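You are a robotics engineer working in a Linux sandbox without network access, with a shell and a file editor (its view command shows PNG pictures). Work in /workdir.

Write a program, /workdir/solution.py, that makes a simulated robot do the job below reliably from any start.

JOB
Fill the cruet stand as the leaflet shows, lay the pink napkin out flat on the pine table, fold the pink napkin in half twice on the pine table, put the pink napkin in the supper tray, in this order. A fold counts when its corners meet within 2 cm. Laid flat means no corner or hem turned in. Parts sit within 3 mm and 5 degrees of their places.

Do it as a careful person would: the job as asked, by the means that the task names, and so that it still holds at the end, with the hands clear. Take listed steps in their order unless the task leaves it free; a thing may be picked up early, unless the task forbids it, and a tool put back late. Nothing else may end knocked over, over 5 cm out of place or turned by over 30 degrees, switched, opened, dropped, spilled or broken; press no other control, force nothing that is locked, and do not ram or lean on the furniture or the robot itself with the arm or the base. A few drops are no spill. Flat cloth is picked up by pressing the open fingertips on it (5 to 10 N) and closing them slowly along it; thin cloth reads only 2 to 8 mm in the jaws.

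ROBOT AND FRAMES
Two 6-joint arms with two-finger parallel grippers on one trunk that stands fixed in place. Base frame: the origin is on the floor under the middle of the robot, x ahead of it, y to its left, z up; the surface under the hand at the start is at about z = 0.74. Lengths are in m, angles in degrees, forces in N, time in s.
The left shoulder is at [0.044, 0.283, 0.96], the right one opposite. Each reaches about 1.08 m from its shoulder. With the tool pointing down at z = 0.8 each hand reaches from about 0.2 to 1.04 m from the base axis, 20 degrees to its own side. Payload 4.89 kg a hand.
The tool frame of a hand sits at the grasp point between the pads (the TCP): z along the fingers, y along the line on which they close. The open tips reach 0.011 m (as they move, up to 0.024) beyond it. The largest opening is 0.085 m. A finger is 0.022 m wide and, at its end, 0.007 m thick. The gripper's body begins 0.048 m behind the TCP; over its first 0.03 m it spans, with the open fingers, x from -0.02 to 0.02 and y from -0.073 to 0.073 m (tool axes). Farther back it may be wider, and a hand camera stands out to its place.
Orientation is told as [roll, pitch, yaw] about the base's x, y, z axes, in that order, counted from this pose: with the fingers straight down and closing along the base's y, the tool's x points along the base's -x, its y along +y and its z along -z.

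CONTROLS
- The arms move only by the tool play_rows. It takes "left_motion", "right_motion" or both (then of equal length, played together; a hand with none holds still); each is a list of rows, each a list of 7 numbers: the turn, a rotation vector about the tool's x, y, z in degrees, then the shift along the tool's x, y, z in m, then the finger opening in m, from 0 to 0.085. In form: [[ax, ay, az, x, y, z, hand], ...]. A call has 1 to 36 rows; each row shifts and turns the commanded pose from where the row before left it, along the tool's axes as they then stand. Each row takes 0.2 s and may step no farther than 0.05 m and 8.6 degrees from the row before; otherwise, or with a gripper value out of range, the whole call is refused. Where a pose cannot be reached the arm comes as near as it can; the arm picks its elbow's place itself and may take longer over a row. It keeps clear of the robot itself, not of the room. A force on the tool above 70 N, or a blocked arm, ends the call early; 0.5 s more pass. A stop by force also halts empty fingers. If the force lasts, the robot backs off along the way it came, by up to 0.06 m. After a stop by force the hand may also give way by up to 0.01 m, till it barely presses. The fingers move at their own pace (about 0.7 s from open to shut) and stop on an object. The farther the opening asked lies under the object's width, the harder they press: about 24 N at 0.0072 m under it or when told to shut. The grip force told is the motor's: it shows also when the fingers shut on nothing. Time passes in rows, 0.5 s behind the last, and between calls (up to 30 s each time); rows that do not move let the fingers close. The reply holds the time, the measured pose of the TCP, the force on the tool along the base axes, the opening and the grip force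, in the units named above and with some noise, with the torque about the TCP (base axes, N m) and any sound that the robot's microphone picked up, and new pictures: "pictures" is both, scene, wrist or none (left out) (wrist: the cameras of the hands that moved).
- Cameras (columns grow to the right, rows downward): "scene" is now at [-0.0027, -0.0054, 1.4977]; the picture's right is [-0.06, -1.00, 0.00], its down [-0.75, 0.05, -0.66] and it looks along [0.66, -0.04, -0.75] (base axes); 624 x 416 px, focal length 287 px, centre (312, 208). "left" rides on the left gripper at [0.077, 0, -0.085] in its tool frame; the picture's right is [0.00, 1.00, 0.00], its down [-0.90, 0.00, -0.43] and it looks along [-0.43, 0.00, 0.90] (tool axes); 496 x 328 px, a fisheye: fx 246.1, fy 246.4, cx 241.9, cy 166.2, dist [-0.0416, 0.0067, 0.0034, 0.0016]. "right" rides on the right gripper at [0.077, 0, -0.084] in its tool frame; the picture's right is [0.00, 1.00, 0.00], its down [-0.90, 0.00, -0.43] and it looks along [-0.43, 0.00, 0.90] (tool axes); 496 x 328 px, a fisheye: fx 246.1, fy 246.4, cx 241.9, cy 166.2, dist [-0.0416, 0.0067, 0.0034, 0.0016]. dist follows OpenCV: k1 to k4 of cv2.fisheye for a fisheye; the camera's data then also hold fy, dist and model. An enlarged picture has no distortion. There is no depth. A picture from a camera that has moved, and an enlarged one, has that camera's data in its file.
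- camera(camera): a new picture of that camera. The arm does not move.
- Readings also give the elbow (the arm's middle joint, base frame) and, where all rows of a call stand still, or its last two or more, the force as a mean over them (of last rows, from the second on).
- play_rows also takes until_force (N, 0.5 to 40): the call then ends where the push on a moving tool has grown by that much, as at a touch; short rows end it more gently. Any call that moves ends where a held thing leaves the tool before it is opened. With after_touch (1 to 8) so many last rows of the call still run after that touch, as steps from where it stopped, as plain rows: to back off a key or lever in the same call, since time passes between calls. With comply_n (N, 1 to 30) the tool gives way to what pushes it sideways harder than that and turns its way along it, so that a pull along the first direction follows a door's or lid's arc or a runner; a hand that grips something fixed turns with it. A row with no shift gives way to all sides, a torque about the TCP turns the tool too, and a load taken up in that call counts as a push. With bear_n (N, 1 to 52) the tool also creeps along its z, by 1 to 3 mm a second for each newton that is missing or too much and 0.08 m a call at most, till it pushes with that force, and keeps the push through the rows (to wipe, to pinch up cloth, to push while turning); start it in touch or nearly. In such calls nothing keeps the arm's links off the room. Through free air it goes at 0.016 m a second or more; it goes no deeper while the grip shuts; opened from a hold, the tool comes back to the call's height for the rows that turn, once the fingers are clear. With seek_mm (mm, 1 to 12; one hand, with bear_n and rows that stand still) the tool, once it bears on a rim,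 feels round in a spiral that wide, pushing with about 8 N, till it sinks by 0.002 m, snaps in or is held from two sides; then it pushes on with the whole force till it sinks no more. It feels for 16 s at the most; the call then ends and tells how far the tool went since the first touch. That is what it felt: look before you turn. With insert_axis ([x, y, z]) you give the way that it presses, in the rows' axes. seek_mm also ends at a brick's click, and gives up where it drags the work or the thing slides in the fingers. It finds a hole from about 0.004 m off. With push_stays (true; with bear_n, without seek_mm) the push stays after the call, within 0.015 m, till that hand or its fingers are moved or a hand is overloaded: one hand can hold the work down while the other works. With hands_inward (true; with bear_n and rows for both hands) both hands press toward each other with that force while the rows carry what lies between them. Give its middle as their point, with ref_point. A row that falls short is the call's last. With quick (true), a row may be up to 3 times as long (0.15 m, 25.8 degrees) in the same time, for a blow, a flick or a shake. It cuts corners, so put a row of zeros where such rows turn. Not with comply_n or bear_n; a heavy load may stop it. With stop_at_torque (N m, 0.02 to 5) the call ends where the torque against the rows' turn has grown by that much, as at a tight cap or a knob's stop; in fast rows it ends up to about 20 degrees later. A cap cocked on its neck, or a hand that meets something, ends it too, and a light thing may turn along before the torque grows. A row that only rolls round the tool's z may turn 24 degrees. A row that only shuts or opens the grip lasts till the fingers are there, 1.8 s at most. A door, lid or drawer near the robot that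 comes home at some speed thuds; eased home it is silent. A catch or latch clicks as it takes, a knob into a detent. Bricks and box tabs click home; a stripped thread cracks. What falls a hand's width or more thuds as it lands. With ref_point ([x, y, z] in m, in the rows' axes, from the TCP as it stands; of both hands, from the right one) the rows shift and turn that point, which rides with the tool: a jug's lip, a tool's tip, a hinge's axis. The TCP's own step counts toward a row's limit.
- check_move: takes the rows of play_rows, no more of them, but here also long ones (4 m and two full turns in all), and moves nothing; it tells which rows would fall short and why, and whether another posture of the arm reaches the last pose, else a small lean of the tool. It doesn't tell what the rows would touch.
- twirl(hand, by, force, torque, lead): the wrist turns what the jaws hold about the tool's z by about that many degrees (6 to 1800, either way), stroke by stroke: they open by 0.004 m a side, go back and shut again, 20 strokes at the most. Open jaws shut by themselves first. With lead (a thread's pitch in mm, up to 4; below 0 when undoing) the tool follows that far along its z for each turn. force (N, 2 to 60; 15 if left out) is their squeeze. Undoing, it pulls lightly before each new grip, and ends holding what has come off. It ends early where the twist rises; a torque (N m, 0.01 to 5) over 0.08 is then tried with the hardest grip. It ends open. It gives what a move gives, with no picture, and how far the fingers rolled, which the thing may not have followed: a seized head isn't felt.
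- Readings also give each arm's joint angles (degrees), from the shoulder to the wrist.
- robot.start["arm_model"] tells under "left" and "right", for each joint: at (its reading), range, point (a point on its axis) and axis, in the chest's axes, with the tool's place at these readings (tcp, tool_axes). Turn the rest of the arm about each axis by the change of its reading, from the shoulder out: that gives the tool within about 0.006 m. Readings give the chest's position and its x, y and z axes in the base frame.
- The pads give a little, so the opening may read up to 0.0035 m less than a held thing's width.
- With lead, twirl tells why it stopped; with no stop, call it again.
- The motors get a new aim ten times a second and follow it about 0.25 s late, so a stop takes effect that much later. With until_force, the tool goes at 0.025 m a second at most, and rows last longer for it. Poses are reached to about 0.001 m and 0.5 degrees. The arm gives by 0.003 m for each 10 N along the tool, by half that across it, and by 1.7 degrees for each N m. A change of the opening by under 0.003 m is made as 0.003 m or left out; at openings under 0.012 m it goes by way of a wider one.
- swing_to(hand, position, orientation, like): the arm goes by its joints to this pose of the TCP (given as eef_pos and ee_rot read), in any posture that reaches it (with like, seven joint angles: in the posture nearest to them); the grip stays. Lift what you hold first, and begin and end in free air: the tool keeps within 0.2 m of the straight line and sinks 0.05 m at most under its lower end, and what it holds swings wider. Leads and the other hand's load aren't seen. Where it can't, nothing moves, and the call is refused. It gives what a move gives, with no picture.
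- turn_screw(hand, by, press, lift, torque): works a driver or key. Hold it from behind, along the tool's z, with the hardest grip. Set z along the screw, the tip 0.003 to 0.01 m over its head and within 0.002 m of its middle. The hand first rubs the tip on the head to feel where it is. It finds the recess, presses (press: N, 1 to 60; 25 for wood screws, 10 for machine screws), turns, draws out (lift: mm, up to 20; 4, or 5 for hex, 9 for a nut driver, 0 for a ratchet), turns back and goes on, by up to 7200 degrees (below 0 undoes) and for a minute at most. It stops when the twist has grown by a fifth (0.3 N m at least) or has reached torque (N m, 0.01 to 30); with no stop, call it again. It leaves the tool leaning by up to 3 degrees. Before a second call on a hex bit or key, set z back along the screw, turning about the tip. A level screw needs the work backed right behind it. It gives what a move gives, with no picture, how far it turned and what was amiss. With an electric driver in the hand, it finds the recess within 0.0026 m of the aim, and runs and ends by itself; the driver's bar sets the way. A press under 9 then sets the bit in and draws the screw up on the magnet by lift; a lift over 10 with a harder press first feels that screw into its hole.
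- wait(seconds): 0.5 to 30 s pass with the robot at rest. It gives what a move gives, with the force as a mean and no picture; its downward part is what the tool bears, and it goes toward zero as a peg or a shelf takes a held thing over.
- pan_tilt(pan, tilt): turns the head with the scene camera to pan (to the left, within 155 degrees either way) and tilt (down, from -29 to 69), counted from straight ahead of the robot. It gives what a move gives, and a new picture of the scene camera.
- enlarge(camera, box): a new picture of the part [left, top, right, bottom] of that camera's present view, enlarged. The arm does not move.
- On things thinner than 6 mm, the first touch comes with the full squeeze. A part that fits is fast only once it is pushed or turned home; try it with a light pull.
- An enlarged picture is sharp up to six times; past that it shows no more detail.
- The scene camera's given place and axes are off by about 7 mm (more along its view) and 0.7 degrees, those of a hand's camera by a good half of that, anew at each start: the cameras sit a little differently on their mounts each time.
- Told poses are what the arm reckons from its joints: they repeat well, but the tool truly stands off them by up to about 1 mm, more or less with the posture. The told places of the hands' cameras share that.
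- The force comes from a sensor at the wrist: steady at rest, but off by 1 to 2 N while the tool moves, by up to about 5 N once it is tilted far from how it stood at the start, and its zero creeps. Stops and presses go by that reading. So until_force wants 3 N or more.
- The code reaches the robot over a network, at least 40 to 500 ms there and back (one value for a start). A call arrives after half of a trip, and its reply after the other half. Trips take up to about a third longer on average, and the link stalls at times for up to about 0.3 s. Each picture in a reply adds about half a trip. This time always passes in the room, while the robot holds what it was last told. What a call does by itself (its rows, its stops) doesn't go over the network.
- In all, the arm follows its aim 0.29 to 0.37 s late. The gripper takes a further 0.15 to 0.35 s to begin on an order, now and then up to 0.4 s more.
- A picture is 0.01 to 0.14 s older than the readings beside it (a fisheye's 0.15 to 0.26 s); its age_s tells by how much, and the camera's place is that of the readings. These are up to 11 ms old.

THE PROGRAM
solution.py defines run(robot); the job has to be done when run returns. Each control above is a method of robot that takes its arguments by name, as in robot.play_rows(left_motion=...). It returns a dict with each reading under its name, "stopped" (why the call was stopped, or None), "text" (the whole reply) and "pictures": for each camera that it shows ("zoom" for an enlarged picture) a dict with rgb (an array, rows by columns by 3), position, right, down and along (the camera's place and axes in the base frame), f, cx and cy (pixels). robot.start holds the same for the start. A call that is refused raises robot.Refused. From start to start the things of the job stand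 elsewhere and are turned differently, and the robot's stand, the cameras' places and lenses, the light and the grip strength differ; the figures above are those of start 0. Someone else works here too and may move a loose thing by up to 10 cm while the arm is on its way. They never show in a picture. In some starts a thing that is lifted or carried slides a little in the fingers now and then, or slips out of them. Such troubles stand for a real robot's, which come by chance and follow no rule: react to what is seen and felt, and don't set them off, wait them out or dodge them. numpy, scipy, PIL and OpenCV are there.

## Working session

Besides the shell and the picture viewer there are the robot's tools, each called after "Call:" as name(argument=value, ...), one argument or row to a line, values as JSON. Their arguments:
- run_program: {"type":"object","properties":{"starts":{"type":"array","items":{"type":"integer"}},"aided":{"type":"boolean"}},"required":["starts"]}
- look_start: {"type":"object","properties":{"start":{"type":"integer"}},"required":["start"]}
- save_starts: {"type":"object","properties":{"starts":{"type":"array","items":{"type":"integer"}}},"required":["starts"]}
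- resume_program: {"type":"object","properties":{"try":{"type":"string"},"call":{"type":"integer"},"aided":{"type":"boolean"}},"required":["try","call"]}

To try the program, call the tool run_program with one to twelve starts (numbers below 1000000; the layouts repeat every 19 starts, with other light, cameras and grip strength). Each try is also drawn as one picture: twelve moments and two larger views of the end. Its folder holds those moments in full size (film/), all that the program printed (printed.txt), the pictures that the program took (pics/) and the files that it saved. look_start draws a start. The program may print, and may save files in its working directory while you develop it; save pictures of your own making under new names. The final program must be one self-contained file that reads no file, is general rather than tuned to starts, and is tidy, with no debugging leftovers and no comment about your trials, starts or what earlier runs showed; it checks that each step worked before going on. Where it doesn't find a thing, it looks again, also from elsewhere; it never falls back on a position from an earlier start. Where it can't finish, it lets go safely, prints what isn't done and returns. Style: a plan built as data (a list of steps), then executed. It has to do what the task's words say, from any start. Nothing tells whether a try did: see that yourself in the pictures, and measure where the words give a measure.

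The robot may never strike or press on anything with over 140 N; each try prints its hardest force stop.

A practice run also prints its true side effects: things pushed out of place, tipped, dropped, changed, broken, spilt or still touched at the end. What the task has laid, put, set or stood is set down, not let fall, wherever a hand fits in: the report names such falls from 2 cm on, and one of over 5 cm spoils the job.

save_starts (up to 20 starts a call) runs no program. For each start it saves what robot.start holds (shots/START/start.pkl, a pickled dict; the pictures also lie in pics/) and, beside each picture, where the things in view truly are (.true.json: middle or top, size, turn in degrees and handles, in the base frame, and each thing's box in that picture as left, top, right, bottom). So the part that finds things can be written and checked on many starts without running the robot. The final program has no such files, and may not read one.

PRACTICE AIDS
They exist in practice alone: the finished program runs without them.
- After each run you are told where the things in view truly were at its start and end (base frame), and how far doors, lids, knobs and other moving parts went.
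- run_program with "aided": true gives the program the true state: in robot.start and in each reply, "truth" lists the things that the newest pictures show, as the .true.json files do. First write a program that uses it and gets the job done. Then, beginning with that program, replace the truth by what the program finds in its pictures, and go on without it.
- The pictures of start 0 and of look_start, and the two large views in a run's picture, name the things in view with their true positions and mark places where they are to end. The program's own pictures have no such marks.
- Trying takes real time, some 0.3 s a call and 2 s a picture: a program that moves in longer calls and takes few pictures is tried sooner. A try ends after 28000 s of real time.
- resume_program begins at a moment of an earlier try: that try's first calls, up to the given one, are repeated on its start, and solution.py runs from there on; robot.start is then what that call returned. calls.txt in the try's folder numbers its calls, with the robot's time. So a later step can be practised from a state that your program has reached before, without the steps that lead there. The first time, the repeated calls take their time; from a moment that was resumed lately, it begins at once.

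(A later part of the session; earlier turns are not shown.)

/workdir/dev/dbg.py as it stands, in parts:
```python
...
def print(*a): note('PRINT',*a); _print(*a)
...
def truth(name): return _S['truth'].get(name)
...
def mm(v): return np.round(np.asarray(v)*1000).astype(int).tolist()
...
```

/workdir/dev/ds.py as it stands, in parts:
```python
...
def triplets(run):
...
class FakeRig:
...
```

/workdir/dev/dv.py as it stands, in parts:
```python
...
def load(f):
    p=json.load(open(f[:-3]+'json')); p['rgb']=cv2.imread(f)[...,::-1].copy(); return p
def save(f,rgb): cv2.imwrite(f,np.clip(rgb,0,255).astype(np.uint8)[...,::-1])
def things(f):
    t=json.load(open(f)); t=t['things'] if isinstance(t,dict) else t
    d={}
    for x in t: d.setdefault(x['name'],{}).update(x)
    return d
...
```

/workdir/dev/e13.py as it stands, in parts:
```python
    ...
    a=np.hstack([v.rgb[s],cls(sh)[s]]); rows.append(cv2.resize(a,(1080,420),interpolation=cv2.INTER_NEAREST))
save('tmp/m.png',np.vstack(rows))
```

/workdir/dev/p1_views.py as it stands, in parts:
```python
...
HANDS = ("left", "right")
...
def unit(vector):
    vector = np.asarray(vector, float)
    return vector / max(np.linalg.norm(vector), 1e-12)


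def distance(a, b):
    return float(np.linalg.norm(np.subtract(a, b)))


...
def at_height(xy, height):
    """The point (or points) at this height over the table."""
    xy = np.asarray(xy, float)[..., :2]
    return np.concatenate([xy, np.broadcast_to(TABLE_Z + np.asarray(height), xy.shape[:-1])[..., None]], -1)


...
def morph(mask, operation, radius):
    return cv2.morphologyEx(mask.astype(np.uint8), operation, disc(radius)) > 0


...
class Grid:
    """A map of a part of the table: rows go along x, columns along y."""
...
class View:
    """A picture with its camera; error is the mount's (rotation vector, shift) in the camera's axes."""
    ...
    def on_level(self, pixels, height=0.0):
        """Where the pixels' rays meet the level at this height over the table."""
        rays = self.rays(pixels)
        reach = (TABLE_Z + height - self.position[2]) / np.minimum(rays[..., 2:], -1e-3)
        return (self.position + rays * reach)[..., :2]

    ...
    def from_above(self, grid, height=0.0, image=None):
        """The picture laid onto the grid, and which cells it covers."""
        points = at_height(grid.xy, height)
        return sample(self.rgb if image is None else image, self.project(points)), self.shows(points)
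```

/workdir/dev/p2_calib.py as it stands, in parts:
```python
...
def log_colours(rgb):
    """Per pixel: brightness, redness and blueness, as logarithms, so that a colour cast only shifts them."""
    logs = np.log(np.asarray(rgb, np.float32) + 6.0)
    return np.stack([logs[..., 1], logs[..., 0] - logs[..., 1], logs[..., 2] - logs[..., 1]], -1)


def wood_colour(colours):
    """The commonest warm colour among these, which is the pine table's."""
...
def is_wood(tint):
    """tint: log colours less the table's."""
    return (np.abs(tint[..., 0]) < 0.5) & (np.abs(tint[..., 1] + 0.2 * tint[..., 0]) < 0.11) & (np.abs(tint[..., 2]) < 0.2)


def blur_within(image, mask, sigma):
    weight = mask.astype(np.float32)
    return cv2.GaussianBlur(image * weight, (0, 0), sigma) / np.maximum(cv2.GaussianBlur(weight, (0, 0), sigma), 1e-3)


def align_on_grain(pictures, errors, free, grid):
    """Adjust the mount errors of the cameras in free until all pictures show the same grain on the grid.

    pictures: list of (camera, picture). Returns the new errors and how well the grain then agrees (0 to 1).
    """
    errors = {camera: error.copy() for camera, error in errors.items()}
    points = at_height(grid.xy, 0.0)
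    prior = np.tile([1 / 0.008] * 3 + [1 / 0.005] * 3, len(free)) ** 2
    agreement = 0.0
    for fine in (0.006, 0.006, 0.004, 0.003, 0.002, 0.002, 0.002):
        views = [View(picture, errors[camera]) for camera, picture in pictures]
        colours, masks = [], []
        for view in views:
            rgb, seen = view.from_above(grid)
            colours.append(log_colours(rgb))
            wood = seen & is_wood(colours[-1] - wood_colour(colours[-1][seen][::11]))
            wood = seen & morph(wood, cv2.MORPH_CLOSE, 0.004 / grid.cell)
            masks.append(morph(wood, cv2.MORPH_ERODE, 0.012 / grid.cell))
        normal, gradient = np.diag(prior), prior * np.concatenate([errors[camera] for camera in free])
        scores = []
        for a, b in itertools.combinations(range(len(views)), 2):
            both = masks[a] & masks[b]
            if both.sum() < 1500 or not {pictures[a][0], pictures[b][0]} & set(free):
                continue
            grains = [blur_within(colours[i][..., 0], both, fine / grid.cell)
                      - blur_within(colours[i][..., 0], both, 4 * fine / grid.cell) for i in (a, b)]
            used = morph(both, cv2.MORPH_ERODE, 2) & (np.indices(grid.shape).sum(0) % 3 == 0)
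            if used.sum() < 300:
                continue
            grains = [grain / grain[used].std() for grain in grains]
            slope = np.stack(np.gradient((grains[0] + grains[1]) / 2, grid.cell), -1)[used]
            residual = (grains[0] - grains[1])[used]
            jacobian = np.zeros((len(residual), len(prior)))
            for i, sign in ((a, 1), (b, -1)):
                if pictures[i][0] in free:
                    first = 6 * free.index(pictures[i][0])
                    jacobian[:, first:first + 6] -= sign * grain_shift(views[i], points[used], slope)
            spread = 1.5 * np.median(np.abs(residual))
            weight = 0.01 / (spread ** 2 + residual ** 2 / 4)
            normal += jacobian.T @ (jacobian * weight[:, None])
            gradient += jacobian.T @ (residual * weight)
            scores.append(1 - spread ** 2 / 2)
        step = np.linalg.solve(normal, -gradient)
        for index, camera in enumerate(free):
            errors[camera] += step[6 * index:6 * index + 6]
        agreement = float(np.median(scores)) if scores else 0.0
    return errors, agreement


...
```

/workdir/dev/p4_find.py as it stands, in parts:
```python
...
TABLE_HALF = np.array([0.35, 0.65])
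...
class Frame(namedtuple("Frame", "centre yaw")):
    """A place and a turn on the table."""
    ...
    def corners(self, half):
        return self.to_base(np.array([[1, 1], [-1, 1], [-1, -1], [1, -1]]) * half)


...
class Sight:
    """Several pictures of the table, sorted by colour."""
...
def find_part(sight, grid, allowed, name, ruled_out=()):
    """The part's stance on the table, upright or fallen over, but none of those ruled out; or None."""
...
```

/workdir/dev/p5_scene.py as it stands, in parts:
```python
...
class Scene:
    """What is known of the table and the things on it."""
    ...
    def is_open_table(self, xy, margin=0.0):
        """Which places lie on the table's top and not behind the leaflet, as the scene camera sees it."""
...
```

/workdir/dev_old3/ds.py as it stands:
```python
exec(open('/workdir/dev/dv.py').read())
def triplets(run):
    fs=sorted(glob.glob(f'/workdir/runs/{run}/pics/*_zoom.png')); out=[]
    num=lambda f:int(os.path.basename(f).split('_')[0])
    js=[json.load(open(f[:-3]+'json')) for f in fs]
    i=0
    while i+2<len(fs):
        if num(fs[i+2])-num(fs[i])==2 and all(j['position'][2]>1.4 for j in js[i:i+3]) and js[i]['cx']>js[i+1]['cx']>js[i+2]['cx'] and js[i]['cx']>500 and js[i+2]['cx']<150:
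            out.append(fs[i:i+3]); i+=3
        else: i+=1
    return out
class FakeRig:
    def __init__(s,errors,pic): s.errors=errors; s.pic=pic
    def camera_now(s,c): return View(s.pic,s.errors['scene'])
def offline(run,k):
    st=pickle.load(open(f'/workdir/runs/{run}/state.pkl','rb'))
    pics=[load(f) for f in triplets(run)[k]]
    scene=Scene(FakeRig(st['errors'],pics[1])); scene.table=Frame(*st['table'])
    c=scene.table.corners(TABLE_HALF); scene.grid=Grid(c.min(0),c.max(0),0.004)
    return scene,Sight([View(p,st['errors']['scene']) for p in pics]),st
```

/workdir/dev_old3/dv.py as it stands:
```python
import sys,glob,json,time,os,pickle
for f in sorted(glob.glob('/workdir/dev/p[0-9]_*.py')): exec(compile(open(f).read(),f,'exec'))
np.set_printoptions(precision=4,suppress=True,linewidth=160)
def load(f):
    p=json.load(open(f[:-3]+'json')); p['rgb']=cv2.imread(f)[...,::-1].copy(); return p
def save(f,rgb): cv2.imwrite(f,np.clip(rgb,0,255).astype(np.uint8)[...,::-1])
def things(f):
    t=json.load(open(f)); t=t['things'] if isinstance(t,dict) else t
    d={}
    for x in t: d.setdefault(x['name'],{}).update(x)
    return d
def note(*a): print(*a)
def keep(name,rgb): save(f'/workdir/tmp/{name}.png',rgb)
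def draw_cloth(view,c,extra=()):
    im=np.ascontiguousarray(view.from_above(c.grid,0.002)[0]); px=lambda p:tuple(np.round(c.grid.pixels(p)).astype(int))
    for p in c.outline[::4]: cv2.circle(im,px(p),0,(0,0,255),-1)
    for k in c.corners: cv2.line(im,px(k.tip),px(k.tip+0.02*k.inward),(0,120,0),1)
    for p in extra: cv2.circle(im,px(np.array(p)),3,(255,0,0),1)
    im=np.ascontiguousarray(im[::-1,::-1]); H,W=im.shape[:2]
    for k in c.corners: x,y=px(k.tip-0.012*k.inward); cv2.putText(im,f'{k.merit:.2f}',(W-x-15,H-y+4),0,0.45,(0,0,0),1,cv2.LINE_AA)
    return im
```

```bash
cd /workdir; cut -c1-200 runs/048_start4/log.txt | head -14; python3 - <<'E'
exec(open('/workdir/dev/ds.py').read())
T=things('runs/048_start4/truth.json')
for n in T: print(n,T[n].get('centre') or T[n].get('top'),T[n].get('yaw'))
for r in ['048_start4','048_start3','048_start2','047_start12','048_start11']:
    st=pickle.load(open(f'runs/{r}/state.pkl','rb')); print(r,st['table'])
    for k,v in st['errors'].items(): print('  ',k,np.degrees(v[:3]),v[3:]*1000)
E
cut -c1-200 runs/048_start4/moves.txt | head -50
```

```text
[0 0s sim0] cwd /workdir/runs/048_start4
[0 0s sim0] STEP look over the table
[23 98s sim28]   tray 0.9885 Frame(centre=array([ 0.7093, -0.233 ]), yaw=-9.0) None
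[23 98s sim28]   stand 0.4671 Frame(centre=array([0.7833, 0.403 ]), yaw=71.5)
[23 98s sim28]   stand 0.9963 Frame(centre=array([0.7846, 0.4039]), yaw=251.43589653969937)
[23 99s sim28]   find mustard pot [(0.91, [625, 587], ''), (0.84, [609, 574], 'L'), (0.54, [460, 436], 'L')]
[23 99s sim28]   find salt pot [(0.86, [593, 183], ''), (0.75, [578, 179], 'L'), (0.68, [433, 103], 'L')]
[23 99s sim28]   find mustard lid [(0.8, [455, 461], ''), (0.54, [651, 611], '')]
[23 99s sim28]   find vinegar bottle [(0.68, [545, 403], ''), (0.63, [529, 393], 'L')]
[23 99s sim28]   find oil bottle [(0.8, [605, 393], ''), (0.78, [590, 385], 'L')]
[23 99s sim28]   find pepper pot [(0.64, [583, 317], ''), (0.56, [568, 311], 'L'), (0.22, [543, -193], '')]
[25 105s sim49] look mustard pot [0.6215 0.5741 0.74  ] 0.3509
[25 105s sim49] CRASH Traceback (most recent call last):
  File "solution.py", line 2342, in run
cruet stand [0.784, 0.389, 0.779] -109.0
salt pot [0.591, 0.169, 0.773] -102.0
pepper pot [0.583, 0.302, 0.773] 34.0
vinegar bottle [0.543, 0.388, 0.789] -69.0
oil bottle [0.605, 0.377, 0.789] 178.0
mustard pot [0.623, 0.569, 0.761] 112.0
mustard lid [0.455, 0.445, 0.753] -162.0
pink napkin [0.556, 0.035, 0.76] None
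pine table [0.75, 0.03, 0.74] -90.0
supper tray [0.707, -0.247, 0.749] -99.0
048_start4 (array([0.7503, 0.0621]), np.float64(0.14110037462333835))
   left [-0.1338 -0.1295 -0.048 ] [-2.114  -0.2255  2.805 ]
   right [ 0.2512  0.0457 -0.2907] [-0.4585 -3.073   1.2649]
   scene [ 0.6264  1.014  -0.4889] [-4.8102 -0.0642 -9.9423]
048_start3 (array([0.8007, 0.0283]), np.float64(0.12114942958085895))
   left [-0.2289  0.242  -0.0787] [-0.5375 -1.1925  6.553 ]
   right [ 0.117   0.0775 -0.0585] [0.0544 4.2673 6.4121]
   scene [-0.2945 -0.2291  0.408 ] [ 4.7467 -3.8301  8.6909]
048_start2 (array([0.6997, 0.06  ]), np.float64(-0.1847371359619537))
   left [-0.3758 -0.0527 -0.0243] [-3.1415  0.1794  4.6591]
   right [-0.0471  0.1658  0.013 ] [2.6271 0.6977 0.2016]
   scene [-0.0231 -0.6047 -0.1569] [-2.0631  4.8986  6.6054]
047_start12 (array([0.7997, 0.088 ]), np.float64(-0.152829721900951))
   left [ 0.3149 -0.0607  0.0267] [-3.7644  4.2677  6.9724]
   right [ 0.3323 -0.2972  0.1639] [ 4.338  -0.6502  4.0499]
   scene [-0.0071  0.1252 -0.2511] [ 0.9825 -2.7184  5.5742]
048_start11 (array([0.8009, 0.04  ]), np.float64(0.03664201912326265))
   left [0.1627 0.0199 0.1853] [ 4.0906 -1.6673  2.2146]
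   right [ 0.5551  0.0747 -0.4382] [-2.1476 -0.1249  6.1669]
   scene [-0.4226  0.3873  0.3165] [-1.7718 -1.4439 12.105 ]
1 t1.7 play_rows left_motion=1 right_motion=1 L [0.4986, 0.3647, 1.0939] [-0.1, 0.0, 0.1] F[0.0, -0.3, 0.2] w0.0851 g0.0 R [0.5941, -0.1229, 1.0818] [0.0, 0.0, 0.0] F[-0.1, -0.2, 0.2] w0.0851 g0.1 
clock: 1.7
left_eef_pos: [0.4986, 0.3647, 1.0939]
left_ee_rot: [-0.1, 0.0, 0.1]
left_contact_force: [0.0, -0.3, 0.2]
left_moment: [0.03, 0.0, 0.02]
left_gripper_width: 0.0851
left_grip_force: 0.0
left_joint angles: [-10.5, -9.3, 0.0, 105.6, 96.3, 89.9, -10.4]
left_elbow: [-0.006, 0.401, 1.379]
right_eef_pos: [0.5941, -0.1229, 1.0818]
right_ee_rot: [0.0, 0.0, 0.0]
right_contact_force: [-0.1, -0.2, 0.2]
right_moment: [0.03, -0.01, 0.0]
right_gripper_width: 0.0851
right_grip_force: 0.1
right_joint angles: [16.4, 14.6, 0.0, 82.3, 96.9, 90.0, 16.4]
right_elbow: [0.1609, -0.3829, 1.371]
left joints allow a turn about the tool's z of: [160.0, -180.0]
right joints allow a turn about the tool's z of: [150.0, -190.0]
chest position: [0.0, 0.0, 0.9598]
chest axes: [[1.0, 0.0, 0.0], [0.0, 1.0, 0.0], [0.0, 0.0, 1.0]]
head pan, tilt: [1.5, 49.7]
['stopped', 'text', 'clock', 'left_eef_pos', 'left_ee_rot', 'left_contact_force', 'left_moment', 'left_gripper_width', 'left_grip_force', 'left_joint angles', 'left_elbow', 'right_eef_pos', 'right_ee_
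2 t5.3 play_rows left_motion=14 right_motion=14 L [0.4, 0.5389, 1.0999] [-0.1, 0.0, 0.1] F[0.2, -0.1, 0.0] w0.0851 g0.1 R [0.4, -0.5398, 1.1004] [0.0, 0.0, 0.0] F[0.8, 0.6, 0.5] w0.0851 g0.0 
3 t5.3 camera camera=scene  
4 t9.3 play_rows left_motion=15 right_motion=15 L [0.5826, 0.3851, 1.02] [0.2, 9.8, -0.3] F[-0.8, 0.2, 0.1] w0.0851 g0.1 R [0.5741, -0.1547, 1.0196] [0.2, 9.9, 0.1] F[0.1, 0.1, 0.5] w0.0851 g0.0 
5 t9.3 camera camera=left  
6 t9.3 camera camera=right  
7 t13.5 play_rows left_motion=15 right_motion=15 L [0.6128, 0.3851, 0.9496] [0.0, 9.9, 70.3] F[0.1, 0.8, 0.5] w0.0851 g0.0 R [0.6045, -0.1558, 0.9499] [0.2, 10.0, 70.0] F[-0.2, 0.7, 0.7] w0.0851 g0.0 
8 t13.5 camera camera=left  
9 t13.5 camera camera=right  
10 t17.7 play_rows left_motion=15 right_motion=15 L [0.6332, 0.3841, 0.9002] [-0.3, 10.1, -0.2] F[-0.1, 0.2, 0.8] w0.0851 g0.1 R [0.6235, -0.1562, 0.8999] [-0.3, 10.0, -0.2] F[0.4, 0.0, 1.0] w0.0851 g
11 t17.7 camera camera=left  
12 t17.7 camera camera=right  
13 t21.9 play_rows left_motion=15 right_motion=15 L [0.5528, 0.3848, 0.9497] [-0.3, 10.2, -70.1] F[0.3, -0.3, -0.2] w0.0851 g0.2 R [0.5449, -0.1545, 0.9501] [0.0, 9.9, -69.8] F[0.9, -0.3, 0.5] w0.0851
14 t21.9 camera camera=left  
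15 t21.9 camera camera=right  
16 t23.5 play_rows left_motion=2 right_motion=2 L [0.5531, 0.3849, 0.9497] [0.2, 0.2, -70.0] F[0.2, 0.2, -0.2] w0.0851 g0.0 R [0.5447, -0.1545, 0.9501] [0.2, 0.3, -69.7] F[0.1, 0.0, 0.6] w0.0851 g0.1 
17 t27.7 play_rows left_motion=17 right_motion=17 L [0.3989, 0.5396, 1.0998] [-0.1, -0.1, 0.1] F[0.2, 0.3, 0.5] w0.0851 g0.0 R [0.3982, -0.5399, 1.0989] [0.2, -0.2, 0.1] F[1.1, 1.0, 0.3] w0.0851 g0.1 
18 t27.7 enlarge camera=scene box=[33, 111, 263, 284]  
19 t27.7 enlarge camera=scene box=[194, 114, 390, 290]  
20 t27.7 enlarge camera=scene box=[345, 116, 561, 296]  
21 t27.7 enlarge camera=scene box=[33, 110, 260, 278]  
22 t27.7 enlarge camera=scene box=[194, 113, 383, 282]  
23 t27.7 enlarge camera=scene box=[341, 115, 543, 286]  
24 t49.0 play_rows left_motion=14 L [0.6254, 0.5876, 0.8949] [-0.1, -0.1, 0.1] F[0.4, 0.2, 0.4] w0.0703 g0.0 
25 t49.0 enlarge camera=left box=[193, 91, 297, 190]  
```

```bash
cd /workdir; cat > dev/e15.py <<'E'
exec(open('/workdir/dev/ds.py').read())
def calib_pics(run):
    d=f'/workdir/runs/{run}/pics'
    P={h:[(h,load(f)) for f in sorted(glob.glob(f'{d}/*_{h}.png'))[1:5]] for h in HANDS}
    return P,[('scene',load(f)) for f in triplets(run)[0]]
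def offset(run,errors):
    """where the true yellow/green parts are seen, less truth"""
    global note
    note=lambda *a:None
    st=pickle.load(open(f'/workdir/runs/{run}/state.pkl','rb'))
    pics=[load(f) for f in triplets(run)[0]]
    scene=Scene(FakeRig(errors,pics[1])); scene.table=Frame(*st['table']); c=scene.table.corners(TABLE_HALF); g=Grid(c.min(0),c.max(0),0.004)
    sight=Sight([View(p,errors['scene']) for p in pics]); T=things(f'/workdir/runs/{run}/truth.json')
    return [mm(find_part(sight,g,scene.is_open_table(g.xy),n).foot[:2]-T[n]['centre'][:2]) for n in ('oil bottle','mustard lid','salt pot')]
if __name__=='__main__':
    run=sys.argv[1]
    P,O=calib_pics(run); st=pickle.load(open(f'/workdir/runs/{run}/state.pkl','rb')); table=Frame(*st['table'])
    c=table.corners(TABLE_HALF-0.01); grid=Grid(c.min(0),c.max(0),0.002)
    e={k:np.zeros(6) for k in (*HANDS,'scene')}; print('raw',offset(run,e))
    t=time.time()
    for h in HANDS: e,a=align_on_grain(P[h],e,[h],grid); print(h,a,np.degrees(e[h][:3]),e[h][3:]*1000,time.time()-t)
    for i in range(4):
        e,a=align_on_grain(P['left']+P['right']+O,e,[*HANDS,'scene'],grid); print(i,a,time.time()-t,offset(run,e))
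        for k,v in e.items(): print('  ',k,np.degrees(v[:3]),v[3:]*1000)
E
python3 dev/e15.py 048_start4
```

```text
raw [[-8, 24], [-6, 24], [-8, 24]]
left 0.9840267896652222 [-0.1382 -0.0765 -0.6173] [-2.0469 -0.1871  2.7094] 1.6690893173217773
right 0.9805231690406799 [ 0.2334  0.0233 -0.2478] [-0.4267 -3.0164  0.402 ] 3.316565752029419
0 0.9784443378448486 10.6405668258667 [[2, 16], [0, 14], [2, 14]]
   left [-0.136  -0.1267 -0.0446] [-2.1334 -0.2304  2.7887]
   right [ 0.2526  0.0466 -0.2893] [-0.4644 -3.0678  1.2949]
   scene [ 0.6314  0.9835 -0.4878] [-4.4128  0.0151 -9.7908]
1 0.9806153178215027 19.12045121192932 [[0, 4], [0, 4], [2, 4]]
   left [-0.1347 -0.1592 -0.0778] [-1.8345 -0.3681  3.3417]
   right [ 0.2554  0.0423 -0.3156] [-0.4361 -3.0532  1.1863]
   scene [ 0.8509  1.3747 -0.5127] [-2.4909  4.4098 -5.9383]
2 0.9810494184494019 27.598443508148193 [[0, 2], [0, 0], [2, 2]]
   left [-0.1325 -0.1664 -0.085 ] [-1.7493 -0.4199  3.5804]
   right [ 0.2558  0.0426 -0.3225] [-0.4207 -3.0745  1.3056]
   scene [ 0.8456  1.417  -0.5167] [-0.8007  4.4573 -5.5483]
3 0.981898307800293 36.065651178359985 [[0, 0], [0, 0], [2, 2]]
   left [-0.1335 -0.1681 -0.0884] [-1.7282 -0.4492  3.6464]
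   right [ 0.2557  0.0426 -0.3246] [-0.4164 -3.0801  1.3309]
   scene [ 0.8419  1.4321 -0.5184] [-0.5538  4.4263 -5.4875]
```

```bash
cd /workdir; cat > dev/e16.py <<'E'
exec(open('/workdir/dev/e15.py').read().split("if __name__")[0])
from multiprocessing import Pool
def one(a):
    run,extra=a
    P,O=calib_pics(run); st=pickle.load(open(f'/workdir/runs/{run}/state.pkl','rb')); table=Frame(*st['table'])
    c=table.corners(TABLE_HALF-0.01); grid=Grid(c.min(0),c.max(0),0.002)
    e={k:np.zeros(6) for k in (*HANDS,'scene')}; e['scene'][:3]=np.radians(extra)
    for h in HANDS: e,_=align_on_grain(P[h],e,[h],grid)
    spot=lambda:View(O[1][1],e['scene']).on_level(np.array([312,208.]))
    out=[]
    for i in range(7):
        b=spot(); e,a=align_on_grain(P['left']+P['right']+O,e,[*HANDS,'scene'],grid); out.append((round(a,3),mm(spot()-b)))
        if distance(spot(),b)<0.001: break
    return run,extra,out,offset(run,e)
with Pool(2) as p:
    for o in p.imap(one,[('048_start4',(0,-1,0)),('048_start3',(0,2.5,0)),('047_start12',(0,0,0)),('048_start11',(0,0,0)),('048_start2',(2,-2,0)),('048_start13',(-2,2,1))]): print(o,flush=True)
E
python3 dev/e16.py
```

```text
('048_start4', (0, -1, 0), [(0.976, [14, -17]), (0.979, [2, -13]), (0.981, [0, -9]), (0.981, [0, -2]), (0.982, [0, 0])], [[0, 0], [0, 0], [2, 2]])
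('048_start3', (0, 2.5, 0), [(0.975, [-5, 27]), (0.982, [1, 15]), (0.982, [0, 3]), (0.982, [0, 0])], [[0, 2], [-2, 1], [-1, 2]])
('047_start12', (0, 0, 0), [(0.962, [3, -3]), (0.962, [0, 0])], [[1, 2], [0, 3], [2, 4]])
('048_start11', (0, 0, 0), [(0.967, [-10, -7]), (0.967, [0, -2]), (0.967, [0, 0])], [[2, 1], [-1, 2], [1, 1]])
('048_start2', (2, -2, 0), [(0.944, [4, -1]), (0.944, [0, -2]), (0.943, [0, 0])], [[49, 36], [55, 39], [57, 32]])
('048_start13', (-2, 2, 1), [(0.95, [8, 9]), (0.951, [2, 4]), (0.95, [1, 2]), (0.951, [0, 1])], [[-34, -20], [-45, -12], [-49, -18]])
```

```bash
cd /workdir; cp -r dev dev_old5; python3 - <<'E'
import re
p='dev/p2_calib.py'; s=open(p).read()
s=s.replace('''def align_on_grain(pictures, errors, free, grid):
    """Adjust the mount errors of the cameras in free until all pictures show the same grain on the grid.

    pictures: list of (camera, picture). Returns the new errors and how well the grain then agrees (0 to 1).
    """''','''def bare_wood(view, grid):
    """The brightness of the table as this view maps it, and the cells that show bare wood."""
    rgb, seen = view.from_above(grid)
    colours = log_colours(rgb)
    wood = seen & is_wood(colours - wood_colour(colours[seen][::11]))
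    wood = seen & morph(wood, cv2.MORPH_CLOSE, 0.004 / grid.cell)
    return colours[..., 0], morph(wood, cv2.MORPH_ERODE, 0.012 / grid.cell)


def grain_within(brightness, mask, cells):
    return blur_within(brightness, mask, cells) - blur_within(brightness, mask, 4 * cells)


def grain_map(views, grid):
    """The grain that these views show, and zero where they show none."""
    maps = [bare_wood(view, grid) for view in views]
    return sum(grain_within(brightness, mask, 1) * mask for brightness, mask in maps) / np.float32(np.maximum(sum(mask for _, mask in maps), 1))


def aim_on_grain(pictures, views, grid):
    """A first guess at the mount error of the camera that took the pictures, from the grain in views of other cameras."""
    known, reach, best = grain_map(views, grid), int(0.06 / grid.cell), (-np.inf, None)
    middle = at_height(grid.xy.mean((0, 1)), 0.0)
    for roll in np.radians(np.arange(-2, 2.1, 0.5)):
        error = np.array([0, 0, roll, 0, 0, 0])
        seen = [View(picture, error) for picture in pictures]
        score = cv2.matchTemplate(np.pad(grain_map(seen, grid), reach), known, cv2.TM_CCORR)
        shift = np.append(np.subtract(np.unravel_index(score.argmax(), score.shape), reach) * grid.cell, 0.0)
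        error[:3] += np.cross(unit(middle + shift - seen[0].position), unit(middle - seen[0].position)) @ seen[0].axes
        best = max(best, (score.max(), error), key=lambda option: option[0])
    return best[1]


def align_on_grain(pictures, errors, free, grid):
    """Adjust the mount errors of the cameras in free until all pictures show the same grain on the grid.

    pictures: list of (camera, picture). Returns the new errors and how well the worst camera then agrees (up to 1).
    """''')
s=s.replace('''        colours, masks = [], []
        for view in views:
            rgb, seen = view.from_above(grid)
            colours.append(log_colours(rgb))
            wood = seen & is_wood(colours[-1] - wood_colour(colours[-1][seen][::11]))
            wood = seen & morph(wood, cv2.MORPH_CLOSE, 0.004 / grid.cell)
            masks.append(morph(wood, cv2.MORPH_ERODE, 0.012 / grid.cell))
''','''        brightness, masks = zip(*(bare_wood(view, grid) for view in views))
''')
s=s.replace('''            grains = [blur_within(colours[i][..., 0], both, fine / grid.cell)
                      - blur_within(colours[i][..., 0], both, 4 * fine / grid.cell) for i in (a, b)]
''','''            grains = [grain_within(brightness[i], both, fine / grid.cell) for i in (a, b)]
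''')
s=s.replace("        scores = []\n","        scores = {camera: [] for camera in free}\n")
s=s.replace('''            jacobian = np.zeros((len(residual), len(prior)))
''','''            spread = 1.5 * np.median(np.abs(residual))
            jacobian = np.zeros((len(residual), len(prior)))
''')
s=s.replace('''points[used], slope)
            spread = 1.5 * np.median(np.abs(residual))
''','''points[used], slope)
                    scores[pictures[i][0]].append(1 - spread ** 2 / 2)
''')
s=s.replace("            scores.append(1 - spread ** 2 / 2)\n        step","        step")
s=s.replace("agreement = float(np.median(scores)) if scores else 0.0","agreement = min(np.median(values or [0.0]) for values in scores.values())")
open(p,'w').write(s)
E
cat > dev/e16.py <<'E'
exec(open('/workdir/dev/e15.py').read().split("if __name__")[0])
from multiprocessing import Pool
def one(a):
    run,extra=a
    P,O=calib_pics(run); st=pickle.load(open(f'/workdir/runs/{run}/state.pkl','rb')); table=Frame(*st['table'])
    c=table.corners(TABLE_HALF-0.01); grid=Grid(c.min(0),c.max(0),0.002)
    e={k:np.zeros(6) for k in (*HANDS,'scene')}
    for _,p in O:
        A=np.column_stack([p[k] for k in ('right','down','along')])@Rotation.from_rotvec(extra,degrees=True).as_matrix(); p.update(right=A[:,0],down=A[:,1],along=A[:,2])
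    ah=[]
    for h in HANDS: e,a=align_on_grain(P[h],e,[h],grid); ah.append(round(a,3))
    t=time.time(); e['scene']=aim_on_grain([p for _,p in O],[View(p,e[h]) for h in HANDS for _,p in P[h]],grid)
    spot=lambda:View(O[1][1],e['scene']).on_level(np.array([312,208.]))
    out=[ah,round(time.time()-t,1),np.degrees(e['scene'][:3]).round(1).tolist()]
    for i in range(4):
        b=spot(); e,a=align_on_grain(P['left']+P['right']+O,e,[*HANDS,'scene'],grid); out.append((round(a,3),mm(spot()-b)))
        if distance(spot(),b)<0.001: break
    e['scene'][:3]=(Rotation.from_rotvec(extra,degrees=True)*Rotation.from_rotvec(e['scene'][:3])).as_rotvec()
    return run,extra,out,offset(run,e)
with Pool(2) as p:
    for o in p.imap(one,[('048_start4',(0,-1,0)),('048_start3',(0,2.5,0)),('047_start12',(0,0,0)),('048_start11',(0,0,0)),('048_start2',(2,-2,0)),('048_start13',(-2,2,1)),('047_start5',(1.5,0,-1)),('047_start17',(-1.5,0,1.5)),('047_start16',(0,0,0)),('046_start7',(1,1,1))]): print(str(o).replace('np.float64','').replace('np.float32',''),flush=True)
E
python3 dev/e16.py
```

```text
('048_start4', (0, -1, 0), [[(0.984), (0.981)], 1.2, [0.5, 2.5, -0.3], ((0.98), [1, 2]), ((0.98), [0, 1])], [[0, 0], [0, 0], [2, 2]])
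('048_start3', (0, 2.5, 0), [[(0.987), (0.979)], 1.2, [-0.1, -2.7, 0.3], ((0.981), [-1, -4]), ((0.981), [0, -1])], [[0, 2], [-2, 1], [-1, 2]])
('047_start12', (0, 0, 0), [[(0.963), (0.978)], 1.1, [0.1, 0.3, -0.5], ((0.956), [0, 2]), ((0.957), [0, 0])], [[3, 2], [0, 3], [2, 4]])
('048_start11', (0, 0, 0), [[(0.992), (0.958)], 1.3, [-0.4, 0.1, 0.5], ((0.961), [1, -5]), ((0.961), [0, -1])], [[2, 1], [-1, 2], [1, 1]])
('048_start2', (2, -2, 0), [[(0.976), (0.948)], 1.3, [-1.1, 2.1, 1.7], ((0.226), [-2, 9]), ((0.341), [1, 12]), ((0.307), [0, 9]), ((0.335), [0, 7])], [[19, 52], [37, 55], [31, 38]])
('048_start13', (-2, 2, 1), [[(0.982), (0.965)], 1.2, [2.0, -2.1, -1.2], ((0.957), [18, -13]), ((0.964), [1, 0])], [[-2, 0], [-1, 0], [-1, 0]])
('047_start5', (1.5, 0, -1), [[(0.965), (0.989)], 1.8, [-1.8, -2.9, 1.8], ((0.963), [1, -19]), ((0.967), [-1, -16]), ((0.967), [0, -4]), ((0.967), [0, -1])], [[1, 1], [-2, 2], [1, 0]])
('047_start17', (-1.5, 0, 1.5), [[(0.986), (0.982)], 1.4, [0.1, 0.0, -1.5], ((0.207), [-1, 2]), ((0.218), [0, 0])], [[-44, -10], [-58, -17], [-44, -12]])
('047_start16', (0, 0, 0), [[(0.99), (0.962)], 1.2, [-0.1, -0.5, -0.0], ((0.968), [-1, -2]), ((0.967), [0, 0])], [[1, 1], [1, 2], [2, 2]])
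('046_start7', (1, 1, 1), [[(0.987), (0.966)], 1.5, [-0.7, -0.7, -1.0], ((0.966), [-5, 7]), ((0.966), [0, 0])], [[-1, 1], [-1, 1], [-1, 1]])
```

```bash
cd /workdir; cat > dev/e17.py <<'E'
exec(open('/workdir/dev/e15.py').read().split("if __name__")[0])
rows=[]
for run in ('047_start17','048_start2'):
    P,O=calib_pics(run); st=pickle.load(open(f'/workdir/runs/{run}/state.pkl','rb')); table=Frame(*st['table']); e=st['errors']
    print(np.degrees(e['scene'][:3]),e['scene'][3:])
    c=table.corners(TABLE_HALF-0.01); grid=Grid(c.min(0),c.max(0),0.002)
    a=grain_map([View(p,e[h]) for h in HANDS for _,p in P[h]],grid); b=grain_map([View(p,e['scene']) for _,p in O],grid)
    sc=cv2.matchTemplate(np.pad(b,30),a,cv2.TM_CCORR); sc=cv2.resize(sc/sc.max(),(340,a.shape[0]),interpolation=cv2.INTER_NEAREST)
    rows.append(np.hstack([128+a*1000,128+b*1000,128+127*sc]))
save('tmp/m.png',np.repeat(np.vstack(rows)[...,None],3,2))
E
python3 dev/e17.py
```

```text
[ 0.7113 -0.2632 -0.1122] [-0.0014 -0.0002 -0.0018]
[-0.0231 -0.6047 -0.1569] [-0.0021  0.0049  0.0066]
```

View /workdir/tmp/m.png

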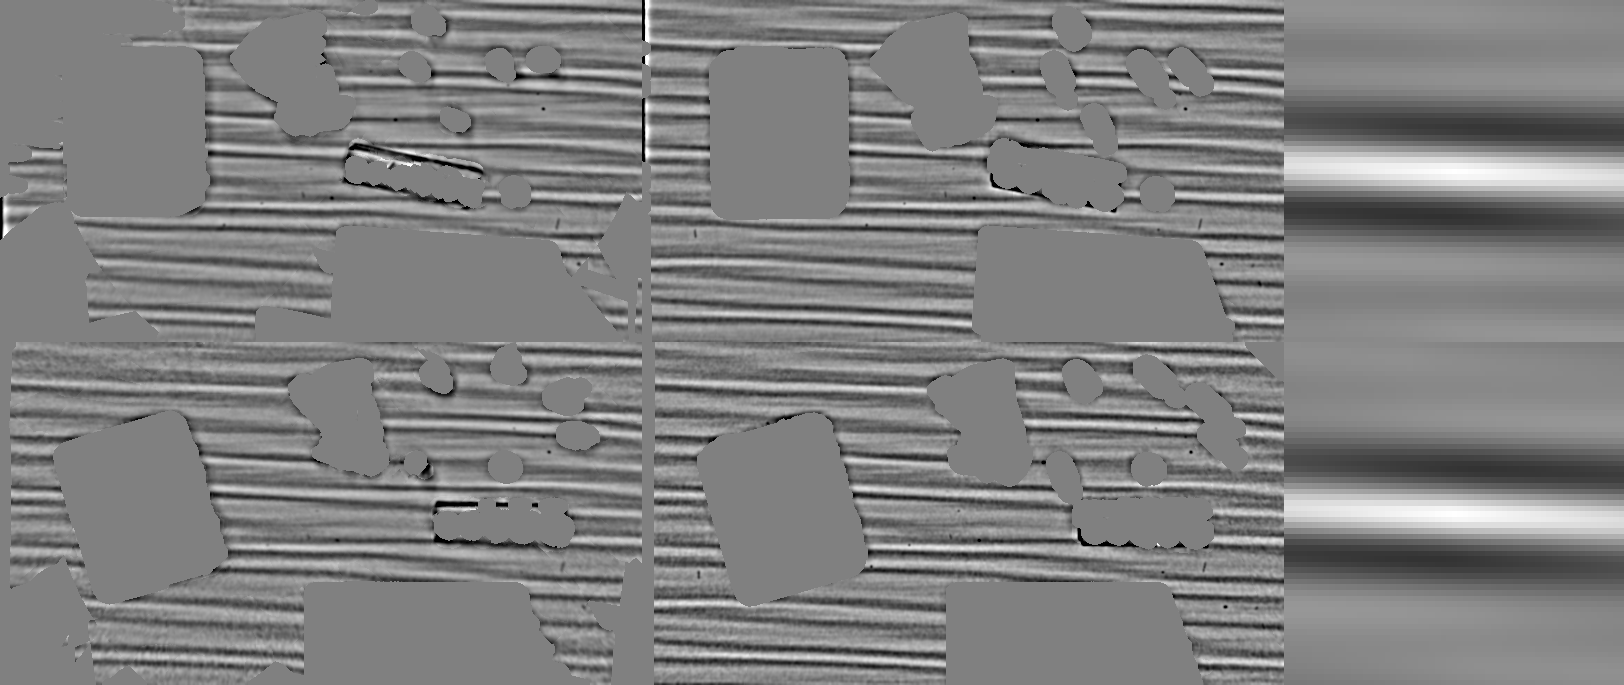

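```bash
cd /workdir; python3 - <<'E'
p='dev/p2_calib.py'; s=open(p).read()
s=s.replace('''    for roll in np.radians(np.arange(-2, 2.1, 0.5)):
        error = np.array([0, 0, roll, 0, 0, 0])
''','''    for tilt, roll in itertools.product(np.linspace(-2.1, 2.1, 7), np.linspace(-1.6, 1.6, 5)):
        error = np.radians([tilt, 0, roll, 0, 0, 0])
''')
open(p,'w').write(s)
E
python3 dev/e16.py
```

```text
('048_start4', (0, -1, 0), [[(0.984), (0.981)], 4.0, [0.6, 2.7, -0.6], ((0.98), [-1, 3]), ((0.98), [0, 1])], [[0, 0], [0, 0], [2, 2]])
('048_start3', (0, 2.5, 0), [[(0.987), (0.979)], 4.3, [-0.2, -2.7, 0.6], ((0.981), [1, -3]), ((0.981), [0, -1])], [[0, 2], [-2, 1], [-1, 2]])
('047_start12', (0, 0, 0), [[(0.963), (0.978)], 3.5, [0.1, 0.3, 0.0], ((0.957), [0, 2]), ((0.957), [0, 0])], [[3, 2], [0, 3], [2, 4]])
('048_start11', (0, 0, 0), [[(0.992), (0.958)], 3.4, [-0.4, 0.5, 0.1], ((0.961), [1, 2]), ((0.961), [0, 0])], [[2, 1], [-1, 2], [1, 1]])
('048_start2', (2, -2, 0), [[(0.976), (0.948)], 3.7, [-2.3, 1.3, 0.1], ((0.953), [-1, 2]), ((0.952), [0, 0])], [[1, 0], [-1, 1], [1, 2]])
('048_start13', (-2, 2, 1), [[(0.982), (0.965)], 3.9, [2.8, -2.0, -0.9], ((0.964), [-1, -9]), ((0.964), [0, -1]), ((0.964), [0, 0])], [[-2, -2], [-1, 0], [-1, 0]])
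('047_start5', (1.5, 0, -1), [[(0.965), (0.989)], 4.7, [-1.7, -0.8, 0.7], ((0.967), [0, -3]), ((0.967), [0, 0])], [[1, 1], [-2, 0], [1, 0]])
('047_start17', (-1.5, 0, 1.5), [[(0.986), (0.982)], 4.9, [2.3, -0.3, -1.6], ((0.981), [-1, 1]), ((0.981), [0, 0])], [[0, 0], [-2, 1], [0, 2]])
('047_start16', (0, 0, 0), [[(0.99), (0.962)], 4.6, [-0.1, -0.5, -0.0], ((0.968), [-1, -2]), ((0.967), [0, 0])], [[1, 1], [1, 2], [2, 2]])
('046_start7', (1, 1, 1), [[(0.987), (0.966)], 5.0, [-0.9, -1.2, -0.9], ((0.966), [1, -1]), ((0.966), [0, 0])], [[-1, 1], [-1, 1], [-1, 1]])
```

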